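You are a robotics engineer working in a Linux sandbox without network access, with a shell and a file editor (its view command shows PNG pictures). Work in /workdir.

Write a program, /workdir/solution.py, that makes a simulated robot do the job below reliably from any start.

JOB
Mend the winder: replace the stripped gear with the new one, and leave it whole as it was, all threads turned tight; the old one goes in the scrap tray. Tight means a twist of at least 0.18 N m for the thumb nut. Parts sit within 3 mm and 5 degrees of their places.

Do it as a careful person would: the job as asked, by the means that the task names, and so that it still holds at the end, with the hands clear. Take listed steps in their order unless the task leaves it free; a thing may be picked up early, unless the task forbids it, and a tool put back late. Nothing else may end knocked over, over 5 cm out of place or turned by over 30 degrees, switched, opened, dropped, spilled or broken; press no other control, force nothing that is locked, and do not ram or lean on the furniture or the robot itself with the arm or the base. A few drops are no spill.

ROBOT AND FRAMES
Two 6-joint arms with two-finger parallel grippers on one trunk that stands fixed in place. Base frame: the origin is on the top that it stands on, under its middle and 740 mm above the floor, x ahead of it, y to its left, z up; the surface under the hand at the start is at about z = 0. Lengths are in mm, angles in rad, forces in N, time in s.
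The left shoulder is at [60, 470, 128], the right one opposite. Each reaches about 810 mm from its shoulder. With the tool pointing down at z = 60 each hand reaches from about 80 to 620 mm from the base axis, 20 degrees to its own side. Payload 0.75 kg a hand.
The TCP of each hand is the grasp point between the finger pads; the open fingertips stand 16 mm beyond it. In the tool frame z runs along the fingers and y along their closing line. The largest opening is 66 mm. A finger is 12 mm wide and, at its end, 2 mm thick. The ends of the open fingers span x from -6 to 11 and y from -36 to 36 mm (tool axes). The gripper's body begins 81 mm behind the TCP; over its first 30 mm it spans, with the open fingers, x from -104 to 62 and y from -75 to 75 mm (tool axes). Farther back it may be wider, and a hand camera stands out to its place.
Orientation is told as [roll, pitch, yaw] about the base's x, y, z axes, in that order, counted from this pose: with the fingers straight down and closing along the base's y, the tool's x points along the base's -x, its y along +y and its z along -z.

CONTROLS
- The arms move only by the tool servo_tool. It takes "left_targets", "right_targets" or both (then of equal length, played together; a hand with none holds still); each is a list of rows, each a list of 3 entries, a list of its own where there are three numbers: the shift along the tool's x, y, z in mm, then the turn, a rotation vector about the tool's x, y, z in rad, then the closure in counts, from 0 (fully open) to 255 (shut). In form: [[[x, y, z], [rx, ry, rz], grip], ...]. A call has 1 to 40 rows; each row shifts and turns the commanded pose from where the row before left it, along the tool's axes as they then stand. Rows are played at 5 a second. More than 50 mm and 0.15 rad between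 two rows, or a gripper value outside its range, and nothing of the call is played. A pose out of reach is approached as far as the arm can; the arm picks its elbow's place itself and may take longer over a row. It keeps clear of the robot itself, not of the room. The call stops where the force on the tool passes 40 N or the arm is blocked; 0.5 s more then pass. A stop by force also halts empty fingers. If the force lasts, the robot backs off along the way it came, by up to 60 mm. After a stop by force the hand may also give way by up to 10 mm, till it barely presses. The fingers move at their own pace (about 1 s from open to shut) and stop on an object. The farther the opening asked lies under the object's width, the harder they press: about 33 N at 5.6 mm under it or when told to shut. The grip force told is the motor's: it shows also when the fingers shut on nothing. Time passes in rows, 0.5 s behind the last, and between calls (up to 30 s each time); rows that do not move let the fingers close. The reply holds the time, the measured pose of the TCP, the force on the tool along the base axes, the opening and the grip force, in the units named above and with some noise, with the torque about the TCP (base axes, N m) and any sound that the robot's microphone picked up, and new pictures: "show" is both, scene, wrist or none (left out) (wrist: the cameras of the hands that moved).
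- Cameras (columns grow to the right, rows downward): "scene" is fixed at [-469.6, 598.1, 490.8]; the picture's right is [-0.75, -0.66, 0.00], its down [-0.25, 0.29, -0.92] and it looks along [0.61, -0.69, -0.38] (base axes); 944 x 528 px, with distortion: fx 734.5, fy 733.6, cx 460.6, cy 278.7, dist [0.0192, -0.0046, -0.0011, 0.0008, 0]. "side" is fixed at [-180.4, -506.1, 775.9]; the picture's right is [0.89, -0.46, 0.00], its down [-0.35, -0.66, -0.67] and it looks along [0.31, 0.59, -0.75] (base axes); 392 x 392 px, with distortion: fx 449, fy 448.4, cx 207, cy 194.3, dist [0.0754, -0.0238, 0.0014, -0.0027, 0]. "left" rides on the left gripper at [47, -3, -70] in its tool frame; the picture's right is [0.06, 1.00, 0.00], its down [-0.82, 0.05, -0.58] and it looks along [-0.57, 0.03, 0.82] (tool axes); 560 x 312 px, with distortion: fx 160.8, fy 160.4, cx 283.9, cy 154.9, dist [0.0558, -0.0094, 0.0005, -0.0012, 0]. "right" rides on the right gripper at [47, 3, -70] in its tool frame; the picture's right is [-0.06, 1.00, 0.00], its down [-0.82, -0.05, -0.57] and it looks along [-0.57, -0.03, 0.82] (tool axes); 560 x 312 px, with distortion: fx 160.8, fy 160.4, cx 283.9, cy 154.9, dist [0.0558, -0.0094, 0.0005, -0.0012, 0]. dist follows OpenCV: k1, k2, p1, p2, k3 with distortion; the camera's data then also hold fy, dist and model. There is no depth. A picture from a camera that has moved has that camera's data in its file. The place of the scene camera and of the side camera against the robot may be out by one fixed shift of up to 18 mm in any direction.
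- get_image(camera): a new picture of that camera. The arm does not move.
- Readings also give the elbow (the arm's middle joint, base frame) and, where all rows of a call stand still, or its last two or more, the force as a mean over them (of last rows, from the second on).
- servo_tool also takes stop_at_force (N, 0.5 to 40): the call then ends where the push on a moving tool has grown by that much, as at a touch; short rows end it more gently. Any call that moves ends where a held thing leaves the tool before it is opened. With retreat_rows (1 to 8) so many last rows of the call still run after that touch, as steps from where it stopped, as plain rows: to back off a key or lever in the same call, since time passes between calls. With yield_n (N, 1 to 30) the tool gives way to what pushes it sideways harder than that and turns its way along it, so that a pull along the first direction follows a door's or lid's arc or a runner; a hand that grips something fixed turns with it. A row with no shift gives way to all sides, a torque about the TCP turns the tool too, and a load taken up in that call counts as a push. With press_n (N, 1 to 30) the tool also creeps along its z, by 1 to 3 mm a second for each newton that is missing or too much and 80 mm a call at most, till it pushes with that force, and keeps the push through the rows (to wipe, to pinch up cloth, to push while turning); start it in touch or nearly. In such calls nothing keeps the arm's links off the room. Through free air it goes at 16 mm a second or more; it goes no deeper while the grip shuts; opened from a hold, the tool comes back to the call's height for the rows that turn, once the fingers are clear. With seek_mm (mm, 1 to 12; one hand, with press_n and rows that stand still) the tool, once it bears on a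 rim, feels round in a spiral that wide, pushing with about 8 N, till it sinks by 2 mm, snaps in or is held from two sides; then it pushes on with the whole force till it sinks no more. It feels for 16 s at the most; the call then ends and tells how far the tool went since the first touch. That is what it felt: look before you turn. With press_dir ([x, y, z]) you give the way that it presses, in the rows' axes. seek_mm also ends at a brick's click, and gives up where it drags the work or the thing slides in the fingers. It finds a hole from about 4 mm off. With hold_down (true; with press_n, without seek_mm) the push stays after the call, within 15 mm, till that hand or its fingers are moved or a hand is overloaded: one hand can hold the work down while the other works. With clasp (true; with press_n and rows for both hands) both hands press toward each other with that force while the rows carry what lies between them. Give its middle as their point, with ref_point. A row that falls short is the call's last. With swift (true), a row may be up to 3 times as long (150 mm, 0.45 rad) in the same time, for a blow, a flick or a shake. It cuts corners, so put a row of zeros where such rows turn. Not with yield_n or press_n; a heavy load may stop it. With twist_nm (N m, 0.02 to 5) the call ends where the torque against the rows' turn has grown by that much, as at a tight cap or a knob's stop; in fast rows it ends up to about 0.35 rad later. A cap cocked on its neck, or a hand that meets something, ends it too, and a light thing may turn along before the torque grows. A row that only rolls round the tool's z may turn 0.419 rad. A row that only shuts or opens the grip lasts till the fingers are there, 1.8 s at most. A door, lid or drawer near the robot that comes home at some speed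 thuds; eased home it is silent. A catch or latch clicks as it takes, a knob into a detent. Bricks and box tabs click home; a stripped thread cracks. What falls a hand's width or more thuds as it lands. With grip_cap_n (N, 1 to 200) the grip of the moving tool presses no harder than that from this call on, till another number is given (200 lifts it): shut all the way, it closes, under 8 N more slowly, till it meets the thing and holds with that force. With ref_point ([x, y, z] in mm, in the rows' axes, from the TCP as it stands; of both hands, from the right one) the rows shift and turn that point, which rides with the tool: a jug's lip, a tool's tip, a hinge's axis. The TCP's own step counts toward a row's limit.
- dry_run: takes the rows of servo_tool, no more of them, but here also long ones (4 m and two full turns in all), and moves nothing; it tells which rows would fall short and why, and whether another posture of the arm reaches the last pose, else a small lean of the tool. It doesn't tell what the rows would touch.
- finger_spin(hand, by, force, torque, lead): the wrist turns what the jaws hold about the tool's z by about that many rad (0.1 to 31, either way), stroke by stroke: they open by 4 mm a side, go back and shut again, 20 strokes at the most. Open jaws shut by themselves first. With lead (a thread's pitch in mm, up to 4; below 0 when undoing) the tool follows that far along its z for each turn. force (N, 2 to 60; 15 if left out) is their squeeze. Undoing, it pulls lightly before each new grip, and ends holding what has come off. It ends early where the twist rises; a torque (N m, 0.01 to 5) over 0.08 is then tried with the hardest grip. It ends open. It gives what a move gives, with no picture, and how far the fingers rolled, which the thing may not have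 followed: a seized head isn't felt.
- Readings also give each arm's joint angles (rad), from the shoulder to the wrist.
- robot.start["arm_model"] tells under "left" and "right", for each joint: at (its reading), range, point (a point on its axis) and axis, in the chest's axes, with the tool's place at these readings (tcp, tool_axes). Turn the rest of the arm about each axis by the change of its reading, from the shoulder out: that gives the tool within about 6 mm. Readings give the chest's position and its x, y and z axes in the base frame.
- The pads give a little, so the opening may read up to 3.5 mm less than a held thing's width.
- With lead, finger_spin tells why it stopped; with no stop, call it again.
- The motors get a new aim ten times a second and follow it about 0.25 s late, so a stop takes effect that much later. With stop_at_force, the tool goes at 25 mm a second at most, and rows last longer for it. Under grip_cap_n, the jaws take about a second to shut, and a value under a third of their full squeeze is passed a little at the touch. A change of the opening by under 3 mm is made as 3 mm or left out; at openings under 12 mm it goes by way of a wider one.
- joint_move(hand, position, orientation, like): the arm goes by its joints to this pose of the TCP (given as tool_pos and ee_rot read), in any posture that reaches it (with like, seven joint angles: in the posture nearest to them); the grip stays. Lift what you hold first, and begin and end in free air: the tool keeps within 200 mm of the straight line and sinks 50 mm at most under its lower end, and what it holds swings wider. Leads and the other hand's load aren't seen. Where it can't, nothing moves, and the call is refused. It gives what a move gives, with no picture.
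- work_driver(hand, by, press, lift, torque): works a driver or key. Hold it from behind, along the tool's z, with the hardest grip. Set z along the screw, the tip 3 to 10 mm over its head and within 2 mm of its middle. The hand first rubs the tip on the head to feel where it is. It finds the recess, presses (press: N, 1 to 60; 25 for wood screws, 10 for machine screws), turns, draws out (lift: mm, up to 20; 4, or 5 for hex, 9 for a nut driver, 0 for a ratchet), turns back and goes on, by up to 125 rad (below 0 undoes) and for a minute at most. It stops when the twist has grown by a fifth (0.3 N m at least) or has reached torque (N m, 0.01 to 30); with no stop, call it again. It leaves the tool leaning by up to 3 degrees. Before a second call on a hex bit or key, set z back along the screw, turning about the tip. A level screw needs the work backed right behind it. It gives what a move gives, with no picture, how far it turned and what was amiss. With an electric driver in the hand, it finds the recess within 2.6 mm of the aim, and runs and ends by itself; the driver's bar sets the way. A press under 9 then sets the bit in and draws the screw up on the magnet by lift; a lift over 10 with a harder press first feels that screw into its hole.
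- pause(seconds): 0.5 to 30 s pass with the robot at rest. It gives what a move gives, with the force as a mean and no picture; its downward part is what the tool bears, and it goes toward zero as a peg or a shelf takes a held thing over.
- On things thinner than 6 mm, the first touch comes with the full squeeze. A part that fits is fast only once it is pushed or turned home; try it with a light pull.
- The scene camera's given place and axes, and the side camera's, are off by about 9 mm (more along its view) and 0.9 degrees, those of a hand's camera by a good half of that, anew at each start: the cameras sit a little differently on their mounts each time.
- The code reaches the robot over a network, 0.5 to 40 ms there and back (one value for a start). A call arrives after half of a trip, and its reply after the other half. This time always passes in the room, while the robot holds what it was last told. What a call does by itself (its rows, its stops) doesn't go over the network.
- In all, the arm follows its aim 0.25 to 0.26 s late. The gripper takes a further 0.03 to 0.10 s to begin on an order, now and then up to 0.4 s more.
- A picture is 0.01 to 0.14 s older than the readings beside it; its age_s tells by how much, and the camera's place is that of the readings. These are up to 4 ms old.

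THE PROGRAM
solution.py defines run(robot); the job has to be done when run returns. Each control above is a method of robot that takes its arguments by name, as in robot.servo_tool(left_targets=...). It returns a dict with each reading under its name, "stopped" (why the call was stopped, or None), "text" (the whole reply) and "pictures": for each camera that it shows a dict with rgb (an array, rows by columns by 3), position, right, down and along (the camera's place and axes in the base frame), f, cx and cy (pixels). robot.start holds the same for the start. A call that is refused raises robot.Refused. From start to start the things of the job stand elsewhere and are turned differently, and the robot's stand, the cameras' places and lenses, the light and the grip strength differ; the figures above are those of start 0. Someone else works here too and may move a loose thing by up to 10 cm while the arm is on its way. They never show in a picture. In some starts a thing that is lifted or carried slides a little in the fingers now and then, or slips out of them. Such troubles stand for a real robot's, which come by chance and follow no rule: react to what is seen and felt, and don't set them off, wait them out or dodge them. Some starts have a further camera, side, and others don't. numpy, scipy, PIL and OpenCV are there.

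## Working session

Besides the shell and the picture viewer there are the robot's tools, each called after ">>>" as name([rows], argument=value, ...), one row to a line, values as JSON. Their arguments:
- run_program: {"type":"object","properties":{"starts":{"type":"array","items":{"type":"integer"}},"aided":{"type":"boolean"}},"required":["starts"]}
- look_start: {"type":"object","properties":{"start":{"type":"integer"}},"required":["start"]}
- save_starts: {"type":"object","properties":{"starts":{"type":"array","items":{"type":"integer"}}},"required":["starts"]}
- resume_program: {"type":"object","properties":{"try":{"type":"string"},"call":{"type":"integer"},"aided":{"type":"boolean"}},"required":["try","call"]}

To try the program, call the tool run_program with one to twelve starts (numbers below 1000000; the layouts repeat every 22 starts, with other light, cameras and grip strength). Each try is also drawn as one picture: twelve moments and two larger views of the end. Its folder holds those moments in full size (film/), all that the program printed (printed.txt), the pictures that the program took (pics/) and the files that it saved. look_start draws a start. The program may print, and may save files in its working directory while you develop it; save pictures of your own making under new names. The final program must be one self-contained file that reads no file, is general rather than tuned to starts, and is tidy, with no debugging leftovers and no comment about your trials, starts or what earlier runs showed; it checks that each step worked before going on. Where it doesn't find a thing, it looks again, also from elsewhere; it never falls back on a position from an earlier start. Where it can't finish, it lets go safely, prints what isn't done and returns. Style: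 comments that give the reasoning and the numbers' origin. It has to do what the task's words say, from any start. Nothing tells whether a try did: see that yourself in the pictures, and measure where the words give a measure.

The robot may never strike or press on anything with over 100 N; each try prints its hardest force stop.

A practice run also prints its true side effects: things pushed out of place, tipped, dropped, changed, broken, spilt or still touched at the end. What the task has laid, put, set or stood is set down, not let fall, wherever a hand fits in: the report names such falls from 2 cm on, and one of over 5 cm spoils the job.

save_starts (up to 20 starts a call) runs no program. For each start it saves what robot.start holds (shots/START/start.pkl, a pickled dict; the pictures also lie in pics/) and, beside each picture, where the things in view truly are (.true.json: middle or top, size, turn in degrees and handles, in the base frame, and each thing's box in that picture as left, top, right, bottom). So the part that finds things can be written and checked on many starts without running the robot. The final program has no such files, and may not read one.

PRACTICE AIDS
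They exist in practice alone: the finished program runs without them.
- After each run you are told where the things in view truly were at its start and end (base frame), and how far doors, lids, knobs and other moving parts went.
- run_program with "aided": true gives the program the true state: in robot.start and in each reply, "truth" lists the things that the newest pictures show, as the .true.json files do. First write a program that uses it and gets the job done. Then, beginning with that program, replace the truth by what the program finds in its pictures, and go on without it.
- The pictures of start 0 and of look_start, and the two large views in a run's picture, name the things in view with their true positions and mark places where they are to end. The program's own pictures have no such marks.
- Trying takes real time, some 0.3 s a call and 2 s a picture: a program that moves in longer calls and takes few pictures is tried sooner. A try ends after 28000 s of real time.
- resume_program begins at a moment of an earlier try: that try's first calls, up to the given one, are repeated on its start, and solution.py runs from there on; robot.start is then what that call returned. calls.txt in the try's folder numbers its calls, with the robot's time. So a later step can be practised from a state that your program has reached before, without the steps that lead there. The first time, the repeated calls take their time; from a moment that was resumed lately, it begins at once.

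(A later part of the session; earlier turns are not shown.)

View /tmp/b.png

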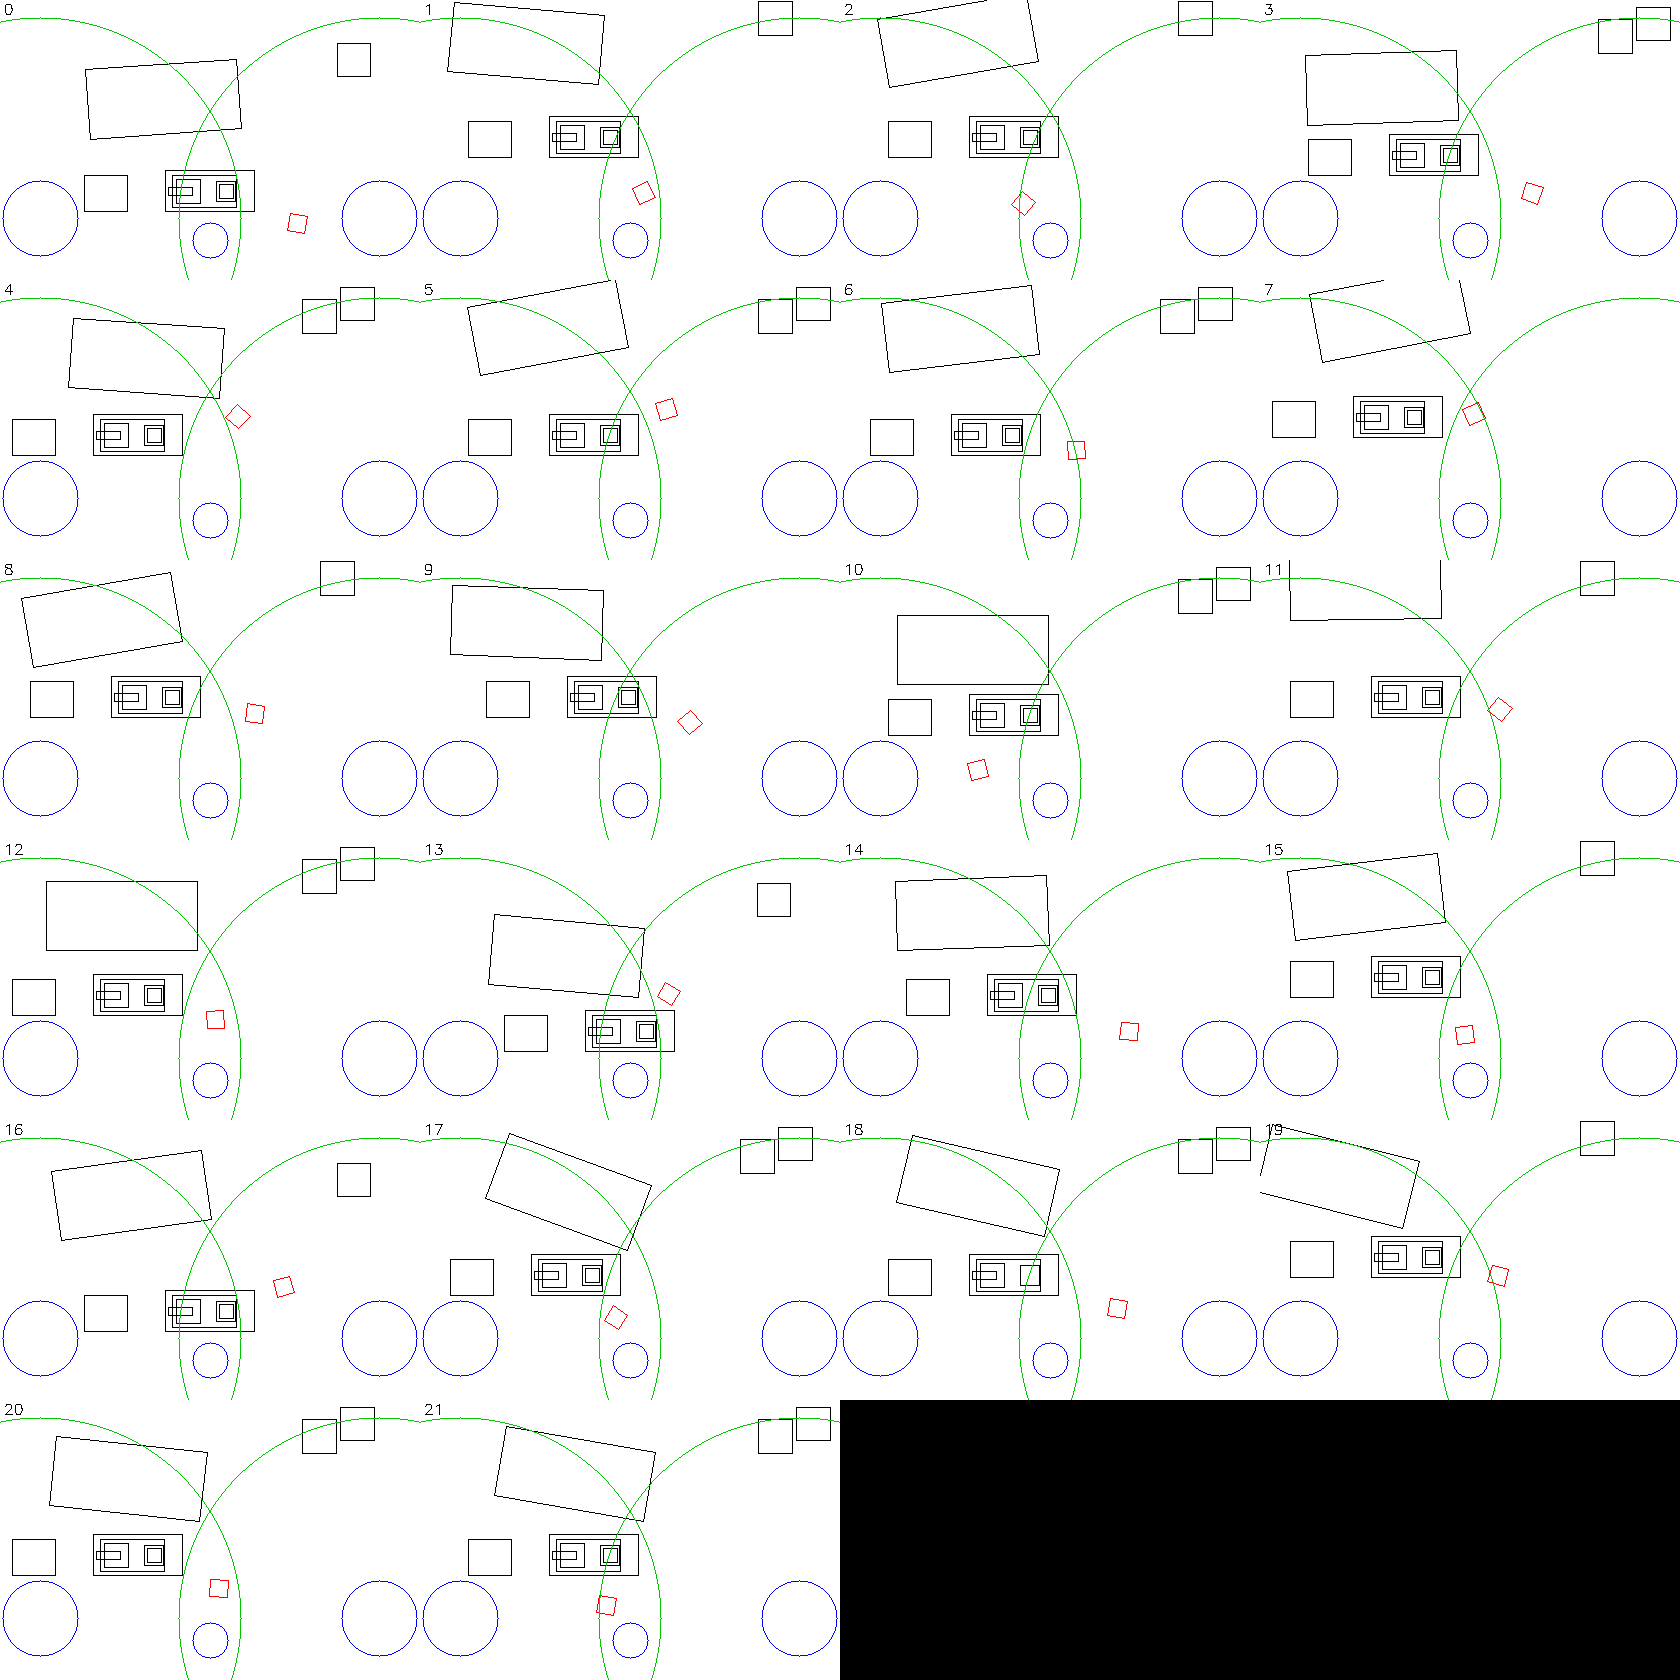

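View /tmp/a.png

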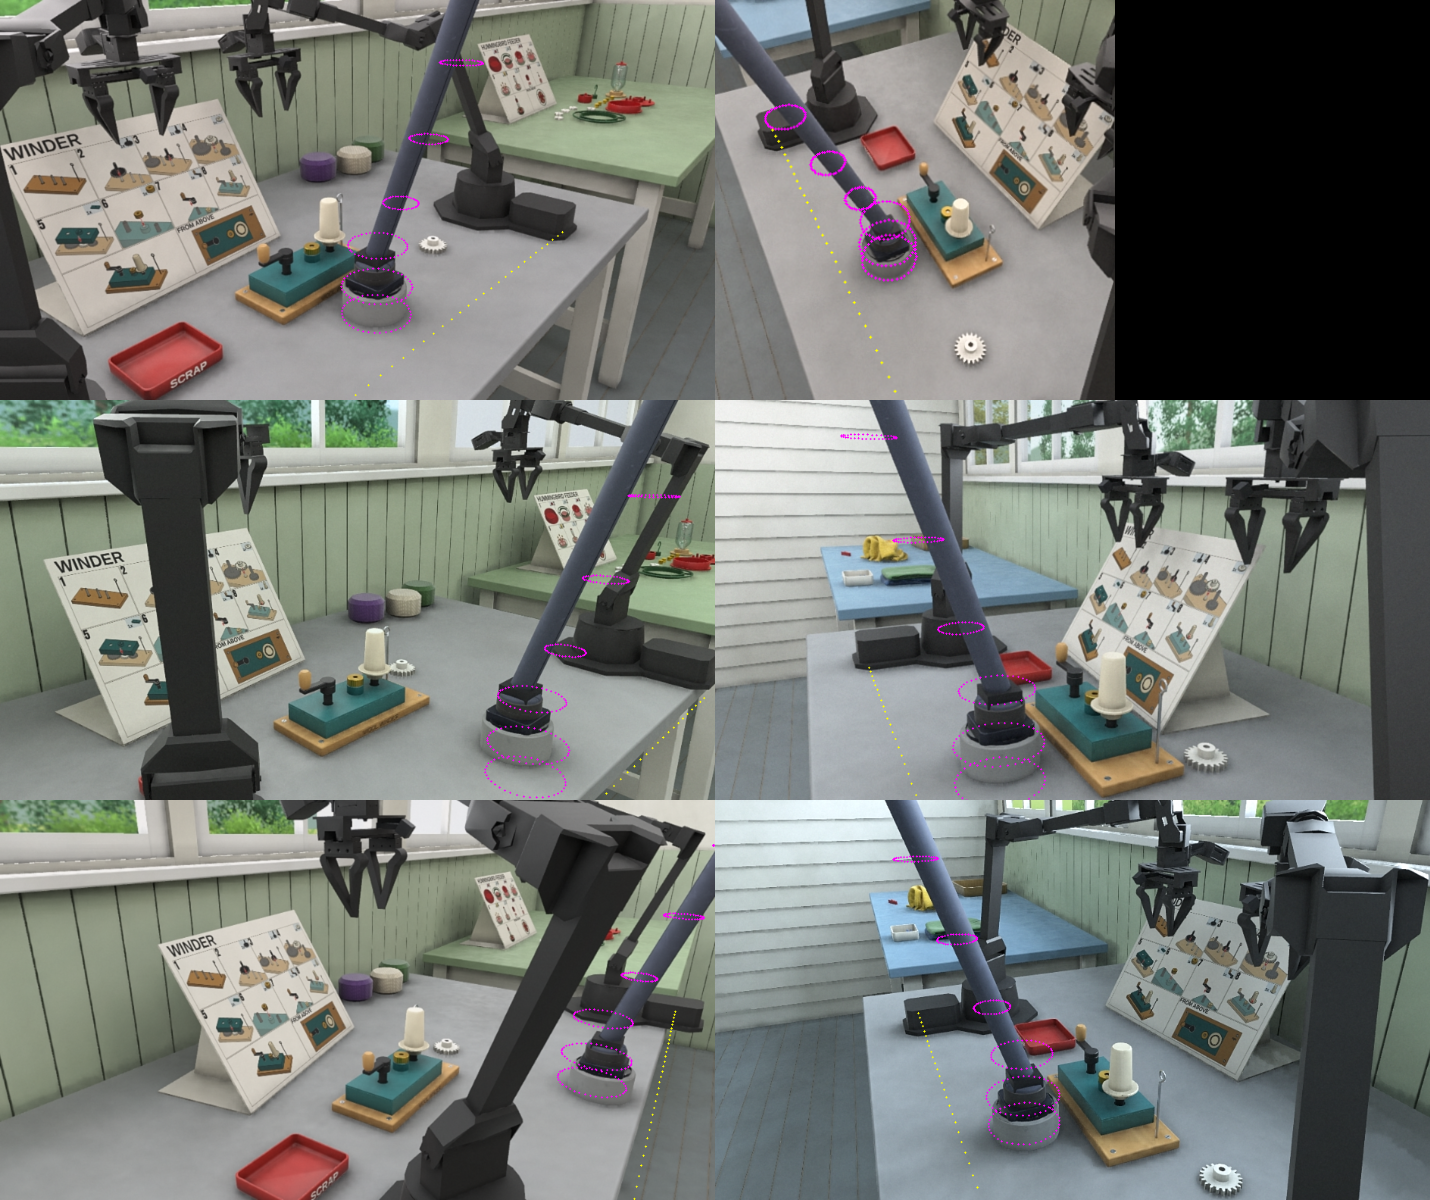

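```bash
cd /workdir; ls; ls src tools runs 2>/dev/null; wc -l src/* tools/*
```

```text
__pycache__
pics
runs
shots
solution.py
src
start0
tools
runs:
003_start5
004_start13
004_start5
004_start7
005_start5
006_start5
007_start5
008_start5
009_start5
010_start5
011_start5
012_start5
013_start5
014_start5

src:
a_math.py
b_shapes.py
c_parts.py
d_vision.py
e_arm.py
f_look.py

tools:
an1.py
an2.py
an3.py
build.sh
bundle.py
cal1.py
cal2.py
cal3.py
cal4.py
cal5.py
cal6.py
cal7.py
dev.py
exp_head.py
g1.py
geo.py
k1.py
k2.py
kin.py
lay.py
lib.py
m1.py
mont.py
sol.py
x_head.py
zoom.py
    75 src/a_math.py
   111 src/b_shapes.py
    52 src/c_parts.py
   131 src/d_vision.py
   233 src/e_arm.py
    19 src/f_look.py
    11 tools/an1.py
    13 tools/an2.py
    13 tools/an3.py
     5 tools/build.sh
    53 tools/bundle.py
    12 tools/cal1.py
    18 tools/cal2.py
    28 tools/cal3.py
    40 tools/cal4.py
    38 tools/cal5.py
    19 tools/cal6.py
    11 tools/cal7.py
    34 tools/dev.py
    67 tools/exp_head.py
    13 tools/g1.py
    82 tools/geo.py
    15 tools/k1.py
    11 tools/k2.py
    15 tools/kin.py
    22 tools/lay.py
     4 tools/lib.py
    32 tools/m1.py
    20 tools/mont.py
   825 tools/sol.py
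    59 tools/x_head.py
    13 tools/zoom.py
  2094 total
```

```bash
cd /workdir; cat src/a_math.py src/b_shapes.py src/c_parts.py
```

```text
import cv2
import numpy as np
from scipy.spatial.transform import Rotation

# ---------------------------------------------------------------- poses

DOWN = np.diag([-1.0, 1.0, -1.0])  # tool axes with the fingers straight down at yaw 0


def rotation(vector):
    return cv2.Rodrigues(np.array(vector, float))[0]


def rotvec(matrix):
    return Rotation.from_matrix(matrix).as_rotvec()


def pose(position=(0, 0, 0), axes=None):
    m = np.eye(4)
    m[:3, 3] = position
    if axes is not None:
        m[:3, :3] = axes
    return m


def inverse(m):
    return pose(-m[:3, :3].T @ m[:3, 3], m[:3, :3].T)


def apply(m, points):
    return np.asarray(points, float) @ m[:3, :3].T + m[:3, 3]


def twist(x):
    """The pose for a shift x[:3] and a turn x[3:]."""
    return pose(x[:3], rotation(x[3:]))


def untwist(m):
    return np.r_[m[:3, 3], rotvec(m[:3, :3])]


def upright(x, y, z, yaw=0.0):
    return pose((x, y, z), rotation((0, 0, yaw)))


def hand_at(x, y, z, yaw=0.0):
    return upright(x, y, z, yaw) @ pose(axes=DOWN)


def raised(m, dz):
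    return pose((0, 0, dz)) @ m


def yaw_of(m):
    """Heading of a pose's y axis, which is the closing line of a hand."""
    return np.arctan2(-m[0, 1], m[1, 1])


def tilt_of(m):
    return np.arccos(np.clip(m[2, 2], -1, 1))


def wrap(angle, period=2 * np.pi):
    return (angle + period / 2) % period - period / 2


def spread(*deviations):
    """A covariance from standard deviations."""
    return np.diag(np.hstack(deviations).astype(float) ** 2)


def unit(v):
    return v / (np.linalg.norm(v, axis=-1, keepdims=True) + 1e-12)

# ---------------------------------------------------------------- solids
# A solid tells which of its edges can be seen from an eye point, and which
# lines of sight it blocks. Edges come as points, tangents and weights.


def _ray_ends(eye, points):
    """Lines of sight, and the share of each that ends just short of its point."""
    d = points - eye
    d = np.where(np.abs(d) < 1e-9, 1e-9, d)
    return d, 1 - 0.8 / np.linalg.norm(d, axis=1)


class Hull:
    """The convex solid normals . p <= offsets. It only ever blocks the view."""

    def __init__(self, normals, offsets):
        scale = np.linalg.norm(normals, axis=1)
        self.normals = np.array(normals) / scale[:, None]
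        self.offsets = np.array(offsets) / scale

    def edges(self, eye):
        return []

    def blocks(self, eye, points, margin):
        d, end = _ray_ends(eye, points)
        slope = d @ self.normals.T
        slope = np.where(np.abs(slope) < 1e-9, 1e-9, slope)
        t = (self.offsets + margin - self.normals @ eye) / slope
        enter = np.where(slope < 0, t, 0).max(1)
        return enter < np.minimum(np.where(slope > 0, t, 1).min(1), end)


class Box(Hull):
    def __init__(self, x, y, z, colour=None):
        self.lo, self.hi = np.array([x, y, z], float).T
        self.colour = colour
        super().__init__(np.vstack([np.eye(3), -np.eye(3)]), np.r_[self.hi, -self.lo])

    def edges(self, eye):
        found = []
        for a in range(3):
            b, c = (a + 1) % 3, (a + 2) % 3
            n = int(np.clip((self.hi[a] - self.lo[a]) / 4, 1, 40))
            for sb, sc in ((0, 0), (0, 1), (1, 0), (1, 1)):
                p = np.zeros((n, 3))
                p[:, a] = np.linspace(self.lo[a], self.hi[a], n + 2)[1:-1]
                p[:, b], p[:, c] = (self.lo, self.hi)[sb][b], (self.lo, self.hi)[sc][c]
                faces = sum((eye[k] - p[0, k]) * (2 * s - 1) > 0 for k, s in ((b, sb), (c, sc)))
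                if faces:
                    found.append((p, np.tile(np.eye(3)[a], (n, 1)), np.full(n, faces)))
        return found


class Round:
    """A cylinder or cone along z, of radius r[0] at z[0] and r[1] at z[1]."""

    def __init__(self, r, z, colour=None, at=(0, 0), rims=(True, True), sides=True):
        self.r, self.z = np.broadcast_to(np.array(r, float), 2), np.array(z, float)
        self.centre = np.array([at[0], at[1], 0.0])
        self.colour, self.rims, self.sides = colour, rims, sides
        self.flare = (self.r[1] - self.r[0]) / (self.z[1] - self.z[0])

    def edges(self, eye):
        found = []
        for r, z, sign, drawn in zip(self.r, self.z, (-1, 1), self.rims):
            if drawn:
                out, along = ring(int(np.clip(3 * r, 14, 48)))
                p = self.centre + r * out + [0, 0, z]
                faces = (((eye - p) * (out - [0, 0, self.flare])).sum(1) > 0) + int((eye[2] - z) * sign > 0)
                found.append((p[faces > 0], along[faces > 0], faces[faces > 0]))
        e = eye - self.centre
        cos = (self.r[0] + self.flare * (e[2] - self.z[0])) / (np.hypot(e[0], e[1]) + 1e-9)
        n = int(np.clip((self.z[1] - self.z[0]) / 3, 0, 14))
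        if self.sides and abs(cos) < 0.9 and n:
            for sign in (-1, 1):
                a = np.arctan2(e[1], e[0]) + sign * np.arccos(cos)
                ends = self.centre + np.c_[self.r * np.cos(a), self.r * np.sin(a), self.z]
                p = np.linspace(ends[0], ends[1], n + 2)[1:-1]
                found.append((p, np.tile(unit(ends[1] - ends[0]), (n, 1)), np.ones(n)))
        return found

    def blocks(self, eye, points, margin):
        d, end = _ray_ends(eye, points)
        t = (self.z[:, None] + [[-margin], [margin]] - eye[2]) / d[:, 2]
        t0, t1 = np.maximum(t.min(0), 0), np.minimum(t.max(0), end)
        e = (eye - self.centre)[:2]
        r0, dr = self.r[0] + margin + self.flare * (eye[2] - self.z[0]), self.flare * d[:, 2]
        a, b, c = (d[:, :2] ** 2).sum(1) - dr ** 2, d[:, :2] @ e - r0 * dr, e @ e - r0 ** 2
        t = np.array([t0, t1, np.clip(-b / np.where(np.abs(a) < 1e-9, 1e-9, a), t0, t1)])
        return (t0 < t1) & ((a * t * t + 2 * b * t + c).min(0) < 0)


class Mouth:
    """The rim of a hole in a face that looks up."""

    def __init__(self, r, z, at=(0, 0)):
        self.r, self.centre = r, np.array([at[0], at[1], z], float)

    def edges(self, eye):
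        out, along = ring(16)
        return [(self.centre + self.r * out, along, np.ones(16))] if eye[2] > self.centre[2] else []

    def blocks(self, eye, points, margin):
        return np.zeros(len(points), bool)


def ring(n):
    """Outward and tangent directions at n points round the z axis."""
    a = np.arange(n) * 2 * np.pi / n
    return np.c_[np.cos(a), np.sin(a), 0 * a], np.c_[-np.sin(a), np.cos(a), 0 * a]


# ---------------------------------------------------------------- the things
# Sizes in mm, measured in the hand camera's pictures. The world frame stands on
# the table under the winder's stud, with y towards the crank.


class Part:
    """A loose part. Its own frame lies at its foot, on the axis by which it is fitted."""

    def __init__(self, name, solids, home):
        self.name, self.solids, self.home = name, solids, home
        self.pose, self.fitted = home, True


PLATE = [Box((-57, 57), (-124, 124), (0, 16), "wood")]
DRIVE_AT, SPINDLE_AT = (0, 60), (0, -45)
SHAFTS = [Round(7, (43.3, 64), at=DRIVE_AT, rims=(False, False))]


def winder_parts():
    cone = [Round(13.3, (0, 13), "cream"), Round(27.1, (13, 15.3), "cream"),
            Round((18, 15), (15.3, 78.2), "cream", rims=(True, False)), Round((15, 13), (78.2, 81), "cream")]
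    crank = [Round(11.9, (0, 19.3), "black"), Box((-7, 7), (0, 51), (11, 16.2), "black"),
             Round(9.2, (16.2, 47), "wood", at=(0, 43))]
    nut = [Round(13, (0, 12), "brass")]
    cover = [Box((-43.9, 43.9), (-74, 104), (0, 27), "teal"), Round(12.5, (27, 42.2), "teal")]
    return [Part("yarn cone", cone, upright(*SPINDLE_AT, 58)), Part("crank", crank, upright(*DRIVE_AT, 64)),
            Part("thumb nut", nut, upright(0, 0, 58.5)), Part("cover", cover, upright(0, 0, 16.3))]


def finger_solids(width):
    """The fingers and their knuckles in the tool frame, at this opening."""
    solids = []
    for s in (-1, 1):
        inner, far = ([0, -s, -0.1], -width / 2 - 1.6), ([-1, 0, 0.363], 6.7)
        finger = [inner, far, ([0, s, 0.44], width / 2 + 8.9), ([1, 0, 0.197], 12.2), ([0, 0, 1], 16)]
        knuckle = [inner, far, ([1, 0, 0], 16), ([0, 0, 1], -18)]
        solids += [Hull(*zip(*finger)), Hull(*zip(*knuckle))]
    return solids


def finger_edges(width):
    """The fingers' edges as the hand camera sees them: points and tangents in the tool frame."""
    points, tangents = [], []
    for s in (-1, 1):
        half = s * width / 2
        for tip, way, lengths in (((9, half + 1.87 * s, 16), (0.197, 0.44 * s, -1), np.linspace(2, 34, 12)),
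                                  ((-0.9, half, 16), (-0.363, 0.1 * s, -1), np.linspace(2, 50, 14)),
                                  ((0, half, 16), (1, 0, 0), np.linspace(1, 6, 3))):
            points.append(tip + np.outer(lengths, way))
            tangents.append(np.tile(way, (len(lengths), 1)))
    return np.vstack(points), np.vstack(tangents)
```

```bash
cd /workdir; cat src/d_vision.py src/f_look.py
```

```text
# ---------------------------------------------------------------- pictures


class Shot:
    """One picture with its lens. `camera` is the camera's pose in the world."""

    def __init__(self, picture):
        self.image = picture["rgb"].astype(np.float32)
        self.size = np.array(self.image.shape[1::-1])
        self.focal = np.array([picture["f"], picture.get("fy", picture["f"])], float)
        self.centre = np.array([picture["cx"], picture["cy"]], float)
        self.dist = np.array(picture.get("dist", np.zeros(5)), float)
        axes = np.stack([picture["right"], picture["down"], picture["along"]], 1)
        self.told = pose(picture["position"], Rotation.from_matrix(axes).as_matrix())
        self.camera = self.told

    def project(self, points):
        """Pixels of points in the camera's frame; far outside for those out of view."""
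        z = points[..., 2]
        x, y = points[..., 0] / np.maximum(z, 1e-3), points[..., 1] / np.maximum(z, 1e-3)
        r = np.minimum(x * x + y * y, 5.0)
        k1, k2, p1, p2, k3 = self.dist
        g = 1 + r * (k1 + r * (k2 + r * k3))
        bent = np.stack([x * g + 2 * p1 * x * y + p2 * (r + 2 * x * x),
                         y * g + p1 * (r + 2 * y * y) + 2 * p2 * x * y], -1)
        return np.where((z > 5)[..., None], np.clip(bent * self.focal + self.centre, -1e4, 1e4), -1e4)

    def pixels(self, points):
        return self.project(apply(inverse(self.camera), points))

    def inside(self, uv, border=3):
        return ((uv > border) & (uv < self.size - 1 - border)).all(-1)

    def sample(self, uv, layer=None):
        layer = self.image if layer is None else layer
        uv = np.asarray(uv, np.float32)
        flat = uv.reshape(-1, 2)
        flat = np.vstack([flat, np.zeros((-len(flat) % 512 + 512, 2), np.float32)]).reshape(-1, 512, 2)
        values = cv2.remap(layer, flat, None, cv2.INTER_LINEAR, borderMode=cv2.BORDER_REPLICATE)
        return values.reshape((-1,) + layer.shape[2:])[:uv.size // 2].reshape(uv.shape[:-1] + layer.shape[2:])

    def normals(self, seen_from, points, tangents):
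        """Pixels of edge points and the directions across the edges there."""
        uv = self.project(apply(seen_from, points))
        along = unit(self.project(apply(seen_from, points + 0.1 * tangents)) - uv)
        return uv, np.c_[-along[:, 1], along[:, 0]]

    def find_edges(self, uv, across, reach):
        """Offset and strength of the best colour step within `reach` pixels of each point."""
        s = np.arange(-reach - 1, reach + 1.01, 0.25)
        line = uv[:, None] + s[None, :, None] * across[:, None]
        along = np.c_[-across[:, 1], across[:, 0]][:, None]
        profile = sum(self.sample(line + k * along) for k in (-0.8, 0, 0.8)) / 3
        step = np.linalg.norm(profile[:, 5:] - profile[:, :-5], axis=2)
        s = (s[5:] + s[:-5]) / 2
        peak = (step[:, 1:-1] >= step[:, :-2]) & (step[:, 1:-1] > step[:, 2:])
        merit = np.sqrt(step[:, 1:-1]) * peak * np.exp(-0.5 * (s[1:-1] / reach) ** 2)
        i, k = merit.argmax(1) + 1, np.arange(len(uv))
        a, b, c = step[k, i - 1], step[k, i], step[k, i + 1]
        offset = s[i] + 0.25 * np.clip(0.5 * (a - c) / np.minimum(a - 2 * b + c, -1e-6), -1, 1)
        return offset, b * (merit.max(1) > 0)


def hidden(camera, points, bodies, margin):
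    """Which world points lie behind one of the bodies, given as (solids, pose)."""
    mask = np.zeros(len(points), bool)
    for solids, where in bodies:
        back = inverse(where)
        eye, local = apply(back, camera[:3, 3]), apply(back, points)
        for solid in solids:
            mask |= solid.blocks(eye, local, margin)
    return mask


def outline(shot, bodies, blockers):
    """The edges of the bodies that show in the shot: world points, tangents, weights."""
    points, tangents, faces = [np.zeros((0, 3))], [np.zeros((0, 3))], [[]]
    for solids, where in bodies:
        eye = apply(inverse(where), shot.camera[:3, 3])
        for solid in solids:
            for p, t, f in solid.edges(eye):
                points.append(apply(where, p))
                tangents.append(t @ where[:3, :3].T)
                faces.append(f)
    points, tangents, faces = np.vstack(points), np.vstack(tangents), np.concatenate(faces)
    keep = shot.inside(shot.pixels(points))
    keep[keep] = ~(hidden(shot.camera, points[keep], bodies, -0.1)
                   | hidden(shot.camera, points[keep], blockers, 1.5))
    # A crease between two faces of one colour is fainter than a silhouette.
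    return points[keep], tangents[keep], np.where(faces[keep] == 1, 1.0, 0.3)


class Fit:
    """A pose found in a picture, its covariance, and the share of the outline that matched."""

    def __init__(self, where, covariance, match, count):
        self.pose, self.covariance, self.match, self.count = where, covariance, match, count


def align(shot, edges_at, start, prior, covariance, reaches):
    """Move a pose until its outline lies on the picture's edges.

    edges_at(pose) gives the outline in the world. The pose is held near `prior`
    by `covariance`, which is told in the pose's own axes.
    """
    where, stiffness = start, np.linalg.inv(covariance)
    information, to_camera = stiffness, inverse(shot.camera)
    match, count = 0.0, 0
    for reach in reaches:
        points, tangents, weights = edges_at(where)
        if len(points) < 6:
            return Fit(prior, covariance, 0.0, 0)
        uv, across = shot.normals(to_camera, points, tangents)
        offset, strength = shot.find_edges(uv, across, reach)
        goal, local = uv + offset[:, None] * across, apply(inverse(where), points)
        trust = weights * np.clip((strength - 4) / 20, 0, 1)  # grain makes steps of about 4 grey levels
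        for _ in range(3):
            def miss(m):
                return ((shot.project(apply(to_camera @ m, local)) - goal) * across).sum(1)
            r = miss(where)
            slope = np.stack([(miss(where @ twist(d)) - r) / d.sum()
                              for d in np.diag([1e-2] * 3 + [1e-4] * 3)], 1)
            # Neighbouring points err alike, so each counts as good to only 0.6 pixel.
            w = trust / (1 + (r / (0.4 * reach)) ** 2) ** 2 / 0.6 ** 2
            information = stiffness + slope.T @ (slope * w[:, None])
            pull = slope.T @ (w * r) + stiffness @ untwist(inverse(prior) @ where)
            where = where @ twist(-np.linalg.solve(information, pull))
        count = len(points)
        match = (weights * (strength > 6) * (np.abs(miss(where)) < 0.8)).sum() / weights.sum()
    return Fit(where, np.linalg.inv(information), match, count)


# ---------------------------------------------------------------- finding things


def find_mount(shot, nominal, width):
    """The camera's true place on the hand, from the outline of the fingers."""
    back = inverse(nominal)
    points, tangents = finger_edges(width)
    points, tangents = apply(back, points), tangents @ back[:3, :3].T
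    shot.camera = np.eye(4)
    grey = np.log(cv2.GaussianBlur(shot.image.mean(2), (0, 0), 1.5) + 10)
    across = shot.normals(np.eye(4), points, tangents)[1]
    a = np.arange(-11, 11.1, 1.0)
    shifts = np.stack(np.meshgrid(a, a, 2 * a), -1).reshape(-1, 3)
    uv = shot.project(points + shifts[:, None])
    contrast = np.minimum(np.abs(shot.sample(uv + 2 * across, grey) - shot.sample(uv - 2 * across, grey)), 0.6)
    fit = align(shot, lambda m: (apply(m, points), tangents, np.ones(len(points))),
                pose(shifts[contrast.sum(1).argmax()]), np.eye(4), spread([4, 4, 7], [0.006] * 3), (4, 3, 2, 1.5))
    return nominal @ inverse(fit.pose), fit.match
```

```bash
cd /workdir; cat src/e_arm.py
```

```text
# ---------------------------------------------------------------- arms


class Chain:
    """Kinematics of one arm in the base frame, from the robot's own arm model."""

    JOINTS = [0, 1, 3, 4, 5, 6]  # the third joint of the model is a dummy

    def __init__(self, start, side):
        model = start["arm_model"][side]
        chest = pose(start["chest position"], np.array(start["chest axes"]).T)
        self.at = np.array(model["at"])[self.JOINTS]
        self.limits = np.array(model["range"])[self.JOINTS]
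        self.axes = unit(np.array(model["axis"])[self.JOINTS]) @ chest[:3, :3].T
        self.points = apply(chest, np.array(model["point"])[self.JOINTS])
        axes = Rotation.from_matrix(np.array(model["tool_axes"]).T).as_matrix()
        self.tool = chest @ pose(model["tcp"], axes)

    def forward(self, q):
        """The tool's pose and its Jacobian (shift and turn per joint, base axes)."""
        m, axes, points = np.eye(4), [], []
        for axis, point, angle in zip(self.axes, self.points, q - self.at):
            axes.append(m[:3, :3] @ axis)
            points.append(apply(m, point))
            r = rotation(axis * angle)
            m = m @ pose(point - r @ point, r)
        tool, axes = m @ self.tool, np.array(axes)
        return tool, np.vstack([np.cross(axes, tool[:3, 3] - np.array(points)).T, axes.T])

    def solve(self, goal, q):
        """Joint angles near q that give the pose, or None."""
        for _ in range(40):
            tool, jacobian = self.forward(q)
            error = np.r_[goal[:3, 3] - tool[:3, 3], rotvec(goal[:3, :3] @ tool[:3, :3].T)]
            if np.abs(error * LEVERS).max() < 0.01:
                return q
            step = np.linalg.lstsq(jacobian, error, rcond=None)[0]
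            q = q + step * min(1.0, 0.4 / np.abs(step).max())
        return None


LEVERS = np.array([1, 1, 1, 100, 100, 100.0])  # makes turns comparable with shifts, in mm


class Unreachable(Exception):
    pass


class Arm:
    """One arm, moved in the world frame by where its fingers truly are.

    The motors' readings are off by a few degrees. A Kalman filter, fed by every
    picture of the winder, keeps these errors in `state`:
    joint offsets, sag of shoulder and elbow, the base's place in the world, the
    fingers' place on the wrist, and a small rest that holds only nearby.
    """

    OFFSETS, SAG, BASE, TOOL, REST = slice(0, 6), slice(6, 8), slice(8, 11), slice(11, 17), slice(17, 23)
    REST_SPREAD = spread([0.5] * 3, [0.002] * 3)

    def __init__(self, robot, side):
        self.robot, self.side = robot, side
        self.chain = Chain(robot.start, side)
        self.base = np.eye(4)
        self.state = np.zeros(23)
        self.doubt = spread([0.015, 0.02, 0.02, 0.05, 0.04, 0.05], [0.02] * 2, [15, 15, 0.04],
                            [0.8] * 3, [0.004] * 3, [0.5] * 3, [0.002] * 3)
        # A joint rests this far from its aim after moving down or up: friction holds it.
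        self.band = np.array([[-6, 3], [-24, 7], [-8, 8], [-1, 8], [-6, 5], [-6, 1]]) / 1000
        self.grip, self.q = 0, None
        self.read(robot.start)
        self.aim = self.reading
        self.mount = inverse(self.reading) @ Shot(robot.start["pictures"][side]).told
        self.fixed_at = self.q

    def read(self, reply):
        side = self.side
        self.reply = reply
        turn = Rotation.from_euler("xyz", reply[side + "_ee_rot"]).as_matrix()
        self.reading = pose(reply[side + "_tool_pos"], turn @ DOWN)
        joints = np.array(reply[side + "_joint angles"])[Chain.JOINTS]
        solved = self.chain.solve(self.reading, joints)
        self.q = joints if solved is None else solved
        self.width = reply[side + "_gripper_width"]
        self.force = np.array(reply[side + "_ft_force"])
        self.torque = np.array(reply[side + "_ft_torque"])

    # ------------------------------------------------------------ where the hand is

    def _bend(self, q, state):
        """True less read joint angles. Sag grows with the hand's lever about the joint."""
        bend = state[self.OFFSETS].copy()
        bend[1:3] += state[self.SAG] * self.chain.forward(q)[1][2, 1:3] / 400
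        return bend

    def _ends(self, state):
        x, y, yaw = state[self.BASE]
        return upright(x, y, 0, yaw) @ self.base, twist(state[self.TOOL] + state[self.REST])

    def hand(self, q=None, state=None):
        q, state = self.q if q is None else q, self.state if state is None else state
        base, tool = self._ends(state)
        return base @ self.chain.forward(q + self._bend(q, state))[0] @ tool

    def joints_for(self, goal, near):
        """The readings at which the hand truly has this pose."""
        base, tool = self._ends(self.state)
        q = self.chain.solve(inverse(base) @ goal @ inverse(tool), near + self._bend(near, self.state))
        if q is None:
            raise Unreachable()
        return q - self._bend(q - self._bend(q, self.state), self.state)

    def predict(self):
        """The camera's pose, its covariance, and its change with the state (camera axes)."""
        moved = untwist(inverse(self.hand(self.fixed_at)) @ self.hand()) * LEVERS
        keep = np.ones(23)
        keep[self.REST] = np.exp(-np.linalg.norm(moved) / 150 - 0.03)
        self.state, self.fixed_at = self.state * keep, self.q
        self.doubt = self.doubt * np.outer(keep, keep)
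        self.doubt[self.REST, self.REST] += (1 - keep[-1] ** 2) * self.REST_SPREAD
        camera = self.hand() @ self.mount
        slope = np.stack([untwist(inverse(camera) @ self.hand(state=self.state + d) @ self.mount) / 1e-5
                          for d in 1e-5 * np.eye(23)], 1)
        return camera, slope @ self.doubt @ slope.T, slope

    def correct(self, shift, before, after, slope):
        """Take in that the camera's pose moved by `shift` and its covariance shrank."""
        gain = self.doubt @ slope.T @ np.linalg.inv(before)
        self.state = self.state + gain @ shift
        self.doubt = self.doubt - gain @ (before - after) @ gain.T

    # ------------------------------------------------------------ moving

    def play(self, aims, show=False, rest=1, **options):
        """Aim the motors at these joint angles, one set a row."""
        rows = []
        for q in aims:
            goal = self.chain.forward(q)[0]
            change = untwist(inverse(self.aim) @ goal)
            parts = int(max(np.linalg.norm(change[:3]) / 49, np.linalg.norm(change[3:]) / 0.149)) + 1
            for left in range(parts, 0, -1):
                step = untwist(inverse(self.aim) @ goal) / left
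                rows.append([step[:3].tolist(), step[3:].tolist(), self.grip])
                self.aim = self.aim @ twist(step)
        rows += [[[0, 0, 0], [0, 0, 0], self.grip]] * rest
        while rows:
            batch, rows = rows[:40], rows[40:]
            self.read(self.robot.servo_tool(**{self.side + "_targets": batch}, **options,
                                            show="wrist" if show and not rows else "none"))
            if self.reply["stopped"]:
                self.forget_aim()
                return False
        return True

    def forget_aim(self):
        """After a stop the robot aims at about where the hand has come to rest."""
        self.aim = self.reading

    def path(self, goals, step):
        """Joint angles along straight lines through the goals, easing in and out."""
        here, track = self.hand(), [self.q]
        for goal in goals:
            shift = goal[:3, 3] - here[:3, 3]
            swing = wrap(yaw_of(goal) - yaw_of(here))
            # Turn the way round that the wrist's range allows.
            roll = self.joints_for(goal, track[-1])[5]
            swing += 2 * np.pi * self.ROLL * np.round((wrap(roll) - roll) / (2 * np.pi))
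            lean = rotvec(here[:3, :3].T @ rotation((0, 0, -swing)) @ goal[:3, :3])
            n = int(max(np.linalg.norm(shift) / step, np.hypot(swing, np.linalg.norm(lean)) / 0.11)) + 1
            pace = np.minimum(1, np.minimum(np.arange(n + 1), np.arange(n + 1)[::-1]) * 0.5 + 0.5)
            for f in np.cumsum(pace)[n == 1:] / pace.sum():
                axes = rotation((0, 0, swing * f)) @ here[:3, :3] @ rotation(lean * f)
                track.append(self.joints_for(pose(here[:3, 3] + shift * f, axes), track[-1]))
            here = goal
        return np.array(track)

    @property
    def ROLL(self):
        return np.sign(self.chain.forward(self.q)[1][5, 5])

    def follow(self, track, learn=True, **options):
        """Run the joints along the track, each aimed ahead by what its friction holds back."""
        steps = np.diff(track, axis=0)
        way = np.sign(steps) * (np.abs(steps) * len(steps) > 0.001)
        middle, half = self.band.mean(1), np.diff(self.band, axis=1)[:, 0] / 2
        aims = np.vstack([track[0] + middle + 0.7 * half * way[0], track[1:] + middle + half * way])
        done = self.play(aims, **options)
        if done and learn:
            for j in np.flatnonzero(way[-1]):
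                side = int(way[-1, j] > 0)
                miss = np.clip(track[-1, j] - self.q[j], -0.015, 0.015)
                self.band[j, side] += 0.5 * miss
                self.band[j, 1 - side] += 0.15 * miss
                self.band[j] = np.sort(self.band[j])
        return done

    def move(self, *goals, step=30, **options):
        return self.follow(self.path(goals, step), **options)

    def settle(self, goal, tip=(0, 0, 0), within=(0.4, 0.8, 0.012), tries=10):
        """Nudge the hand until the point `tip` (tool frame) is where `goal` has it.

        `within` bounds the miss sideways, in height and in angle. Small misses are
        left to the light joints, as the shoulder jerks by millimetres when it starts.
        """
        scale = np.repeat(within, (2, 1, 3))
        for _ in range(tries):
            def miss(q):
                hand = self.hand(q)
                return np.r_[apply(goal, tip) - apply(hand, tip), rotvec(goal[:3, :3] @ hand[:3, :3].T)] / scale
            error = miss(self.q)
            if max(np.hypot(*error[:2]), abs(error[2]), np.linalg.norm(error[3:])) < 1:
                return True
            slope = np.stack([(error - miss(self.q + d)) / 1e-4 for d in 1e-4 * np.eye(6)], 1)
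            best = None
            for bits in range(1, 64):
                use = np.array([bits >> j & 1 for j in range(6)], bool)
                change = np.zeros(6)
                change[use] = np.linalg.lstsq(slope[:, use], error, rcond=None)[0]
                cost = ((error - slope @ change) ** 2).sum() + ((slope * JERK)[:, use] ** 2).sum()
                if best is None or cost < best[0]:
                    best = cost, change
            self.follow(np.array([self.q, self.q + best[1]]), rest=0)
        return False

    def set_grip(self, width, rest=1, **options):
        """Open or shut to a width in mm."""
        self.grip = int(np.clip(round(255 * (1 - width / 66)), 0, 255))
        return self.play([], rest=rest, **options)


JERK = np.array([1.0, 1.5, 1.5, 1.2, 1.2, 1.5]) / 1000  # scatter of each joint's stop, rad
```

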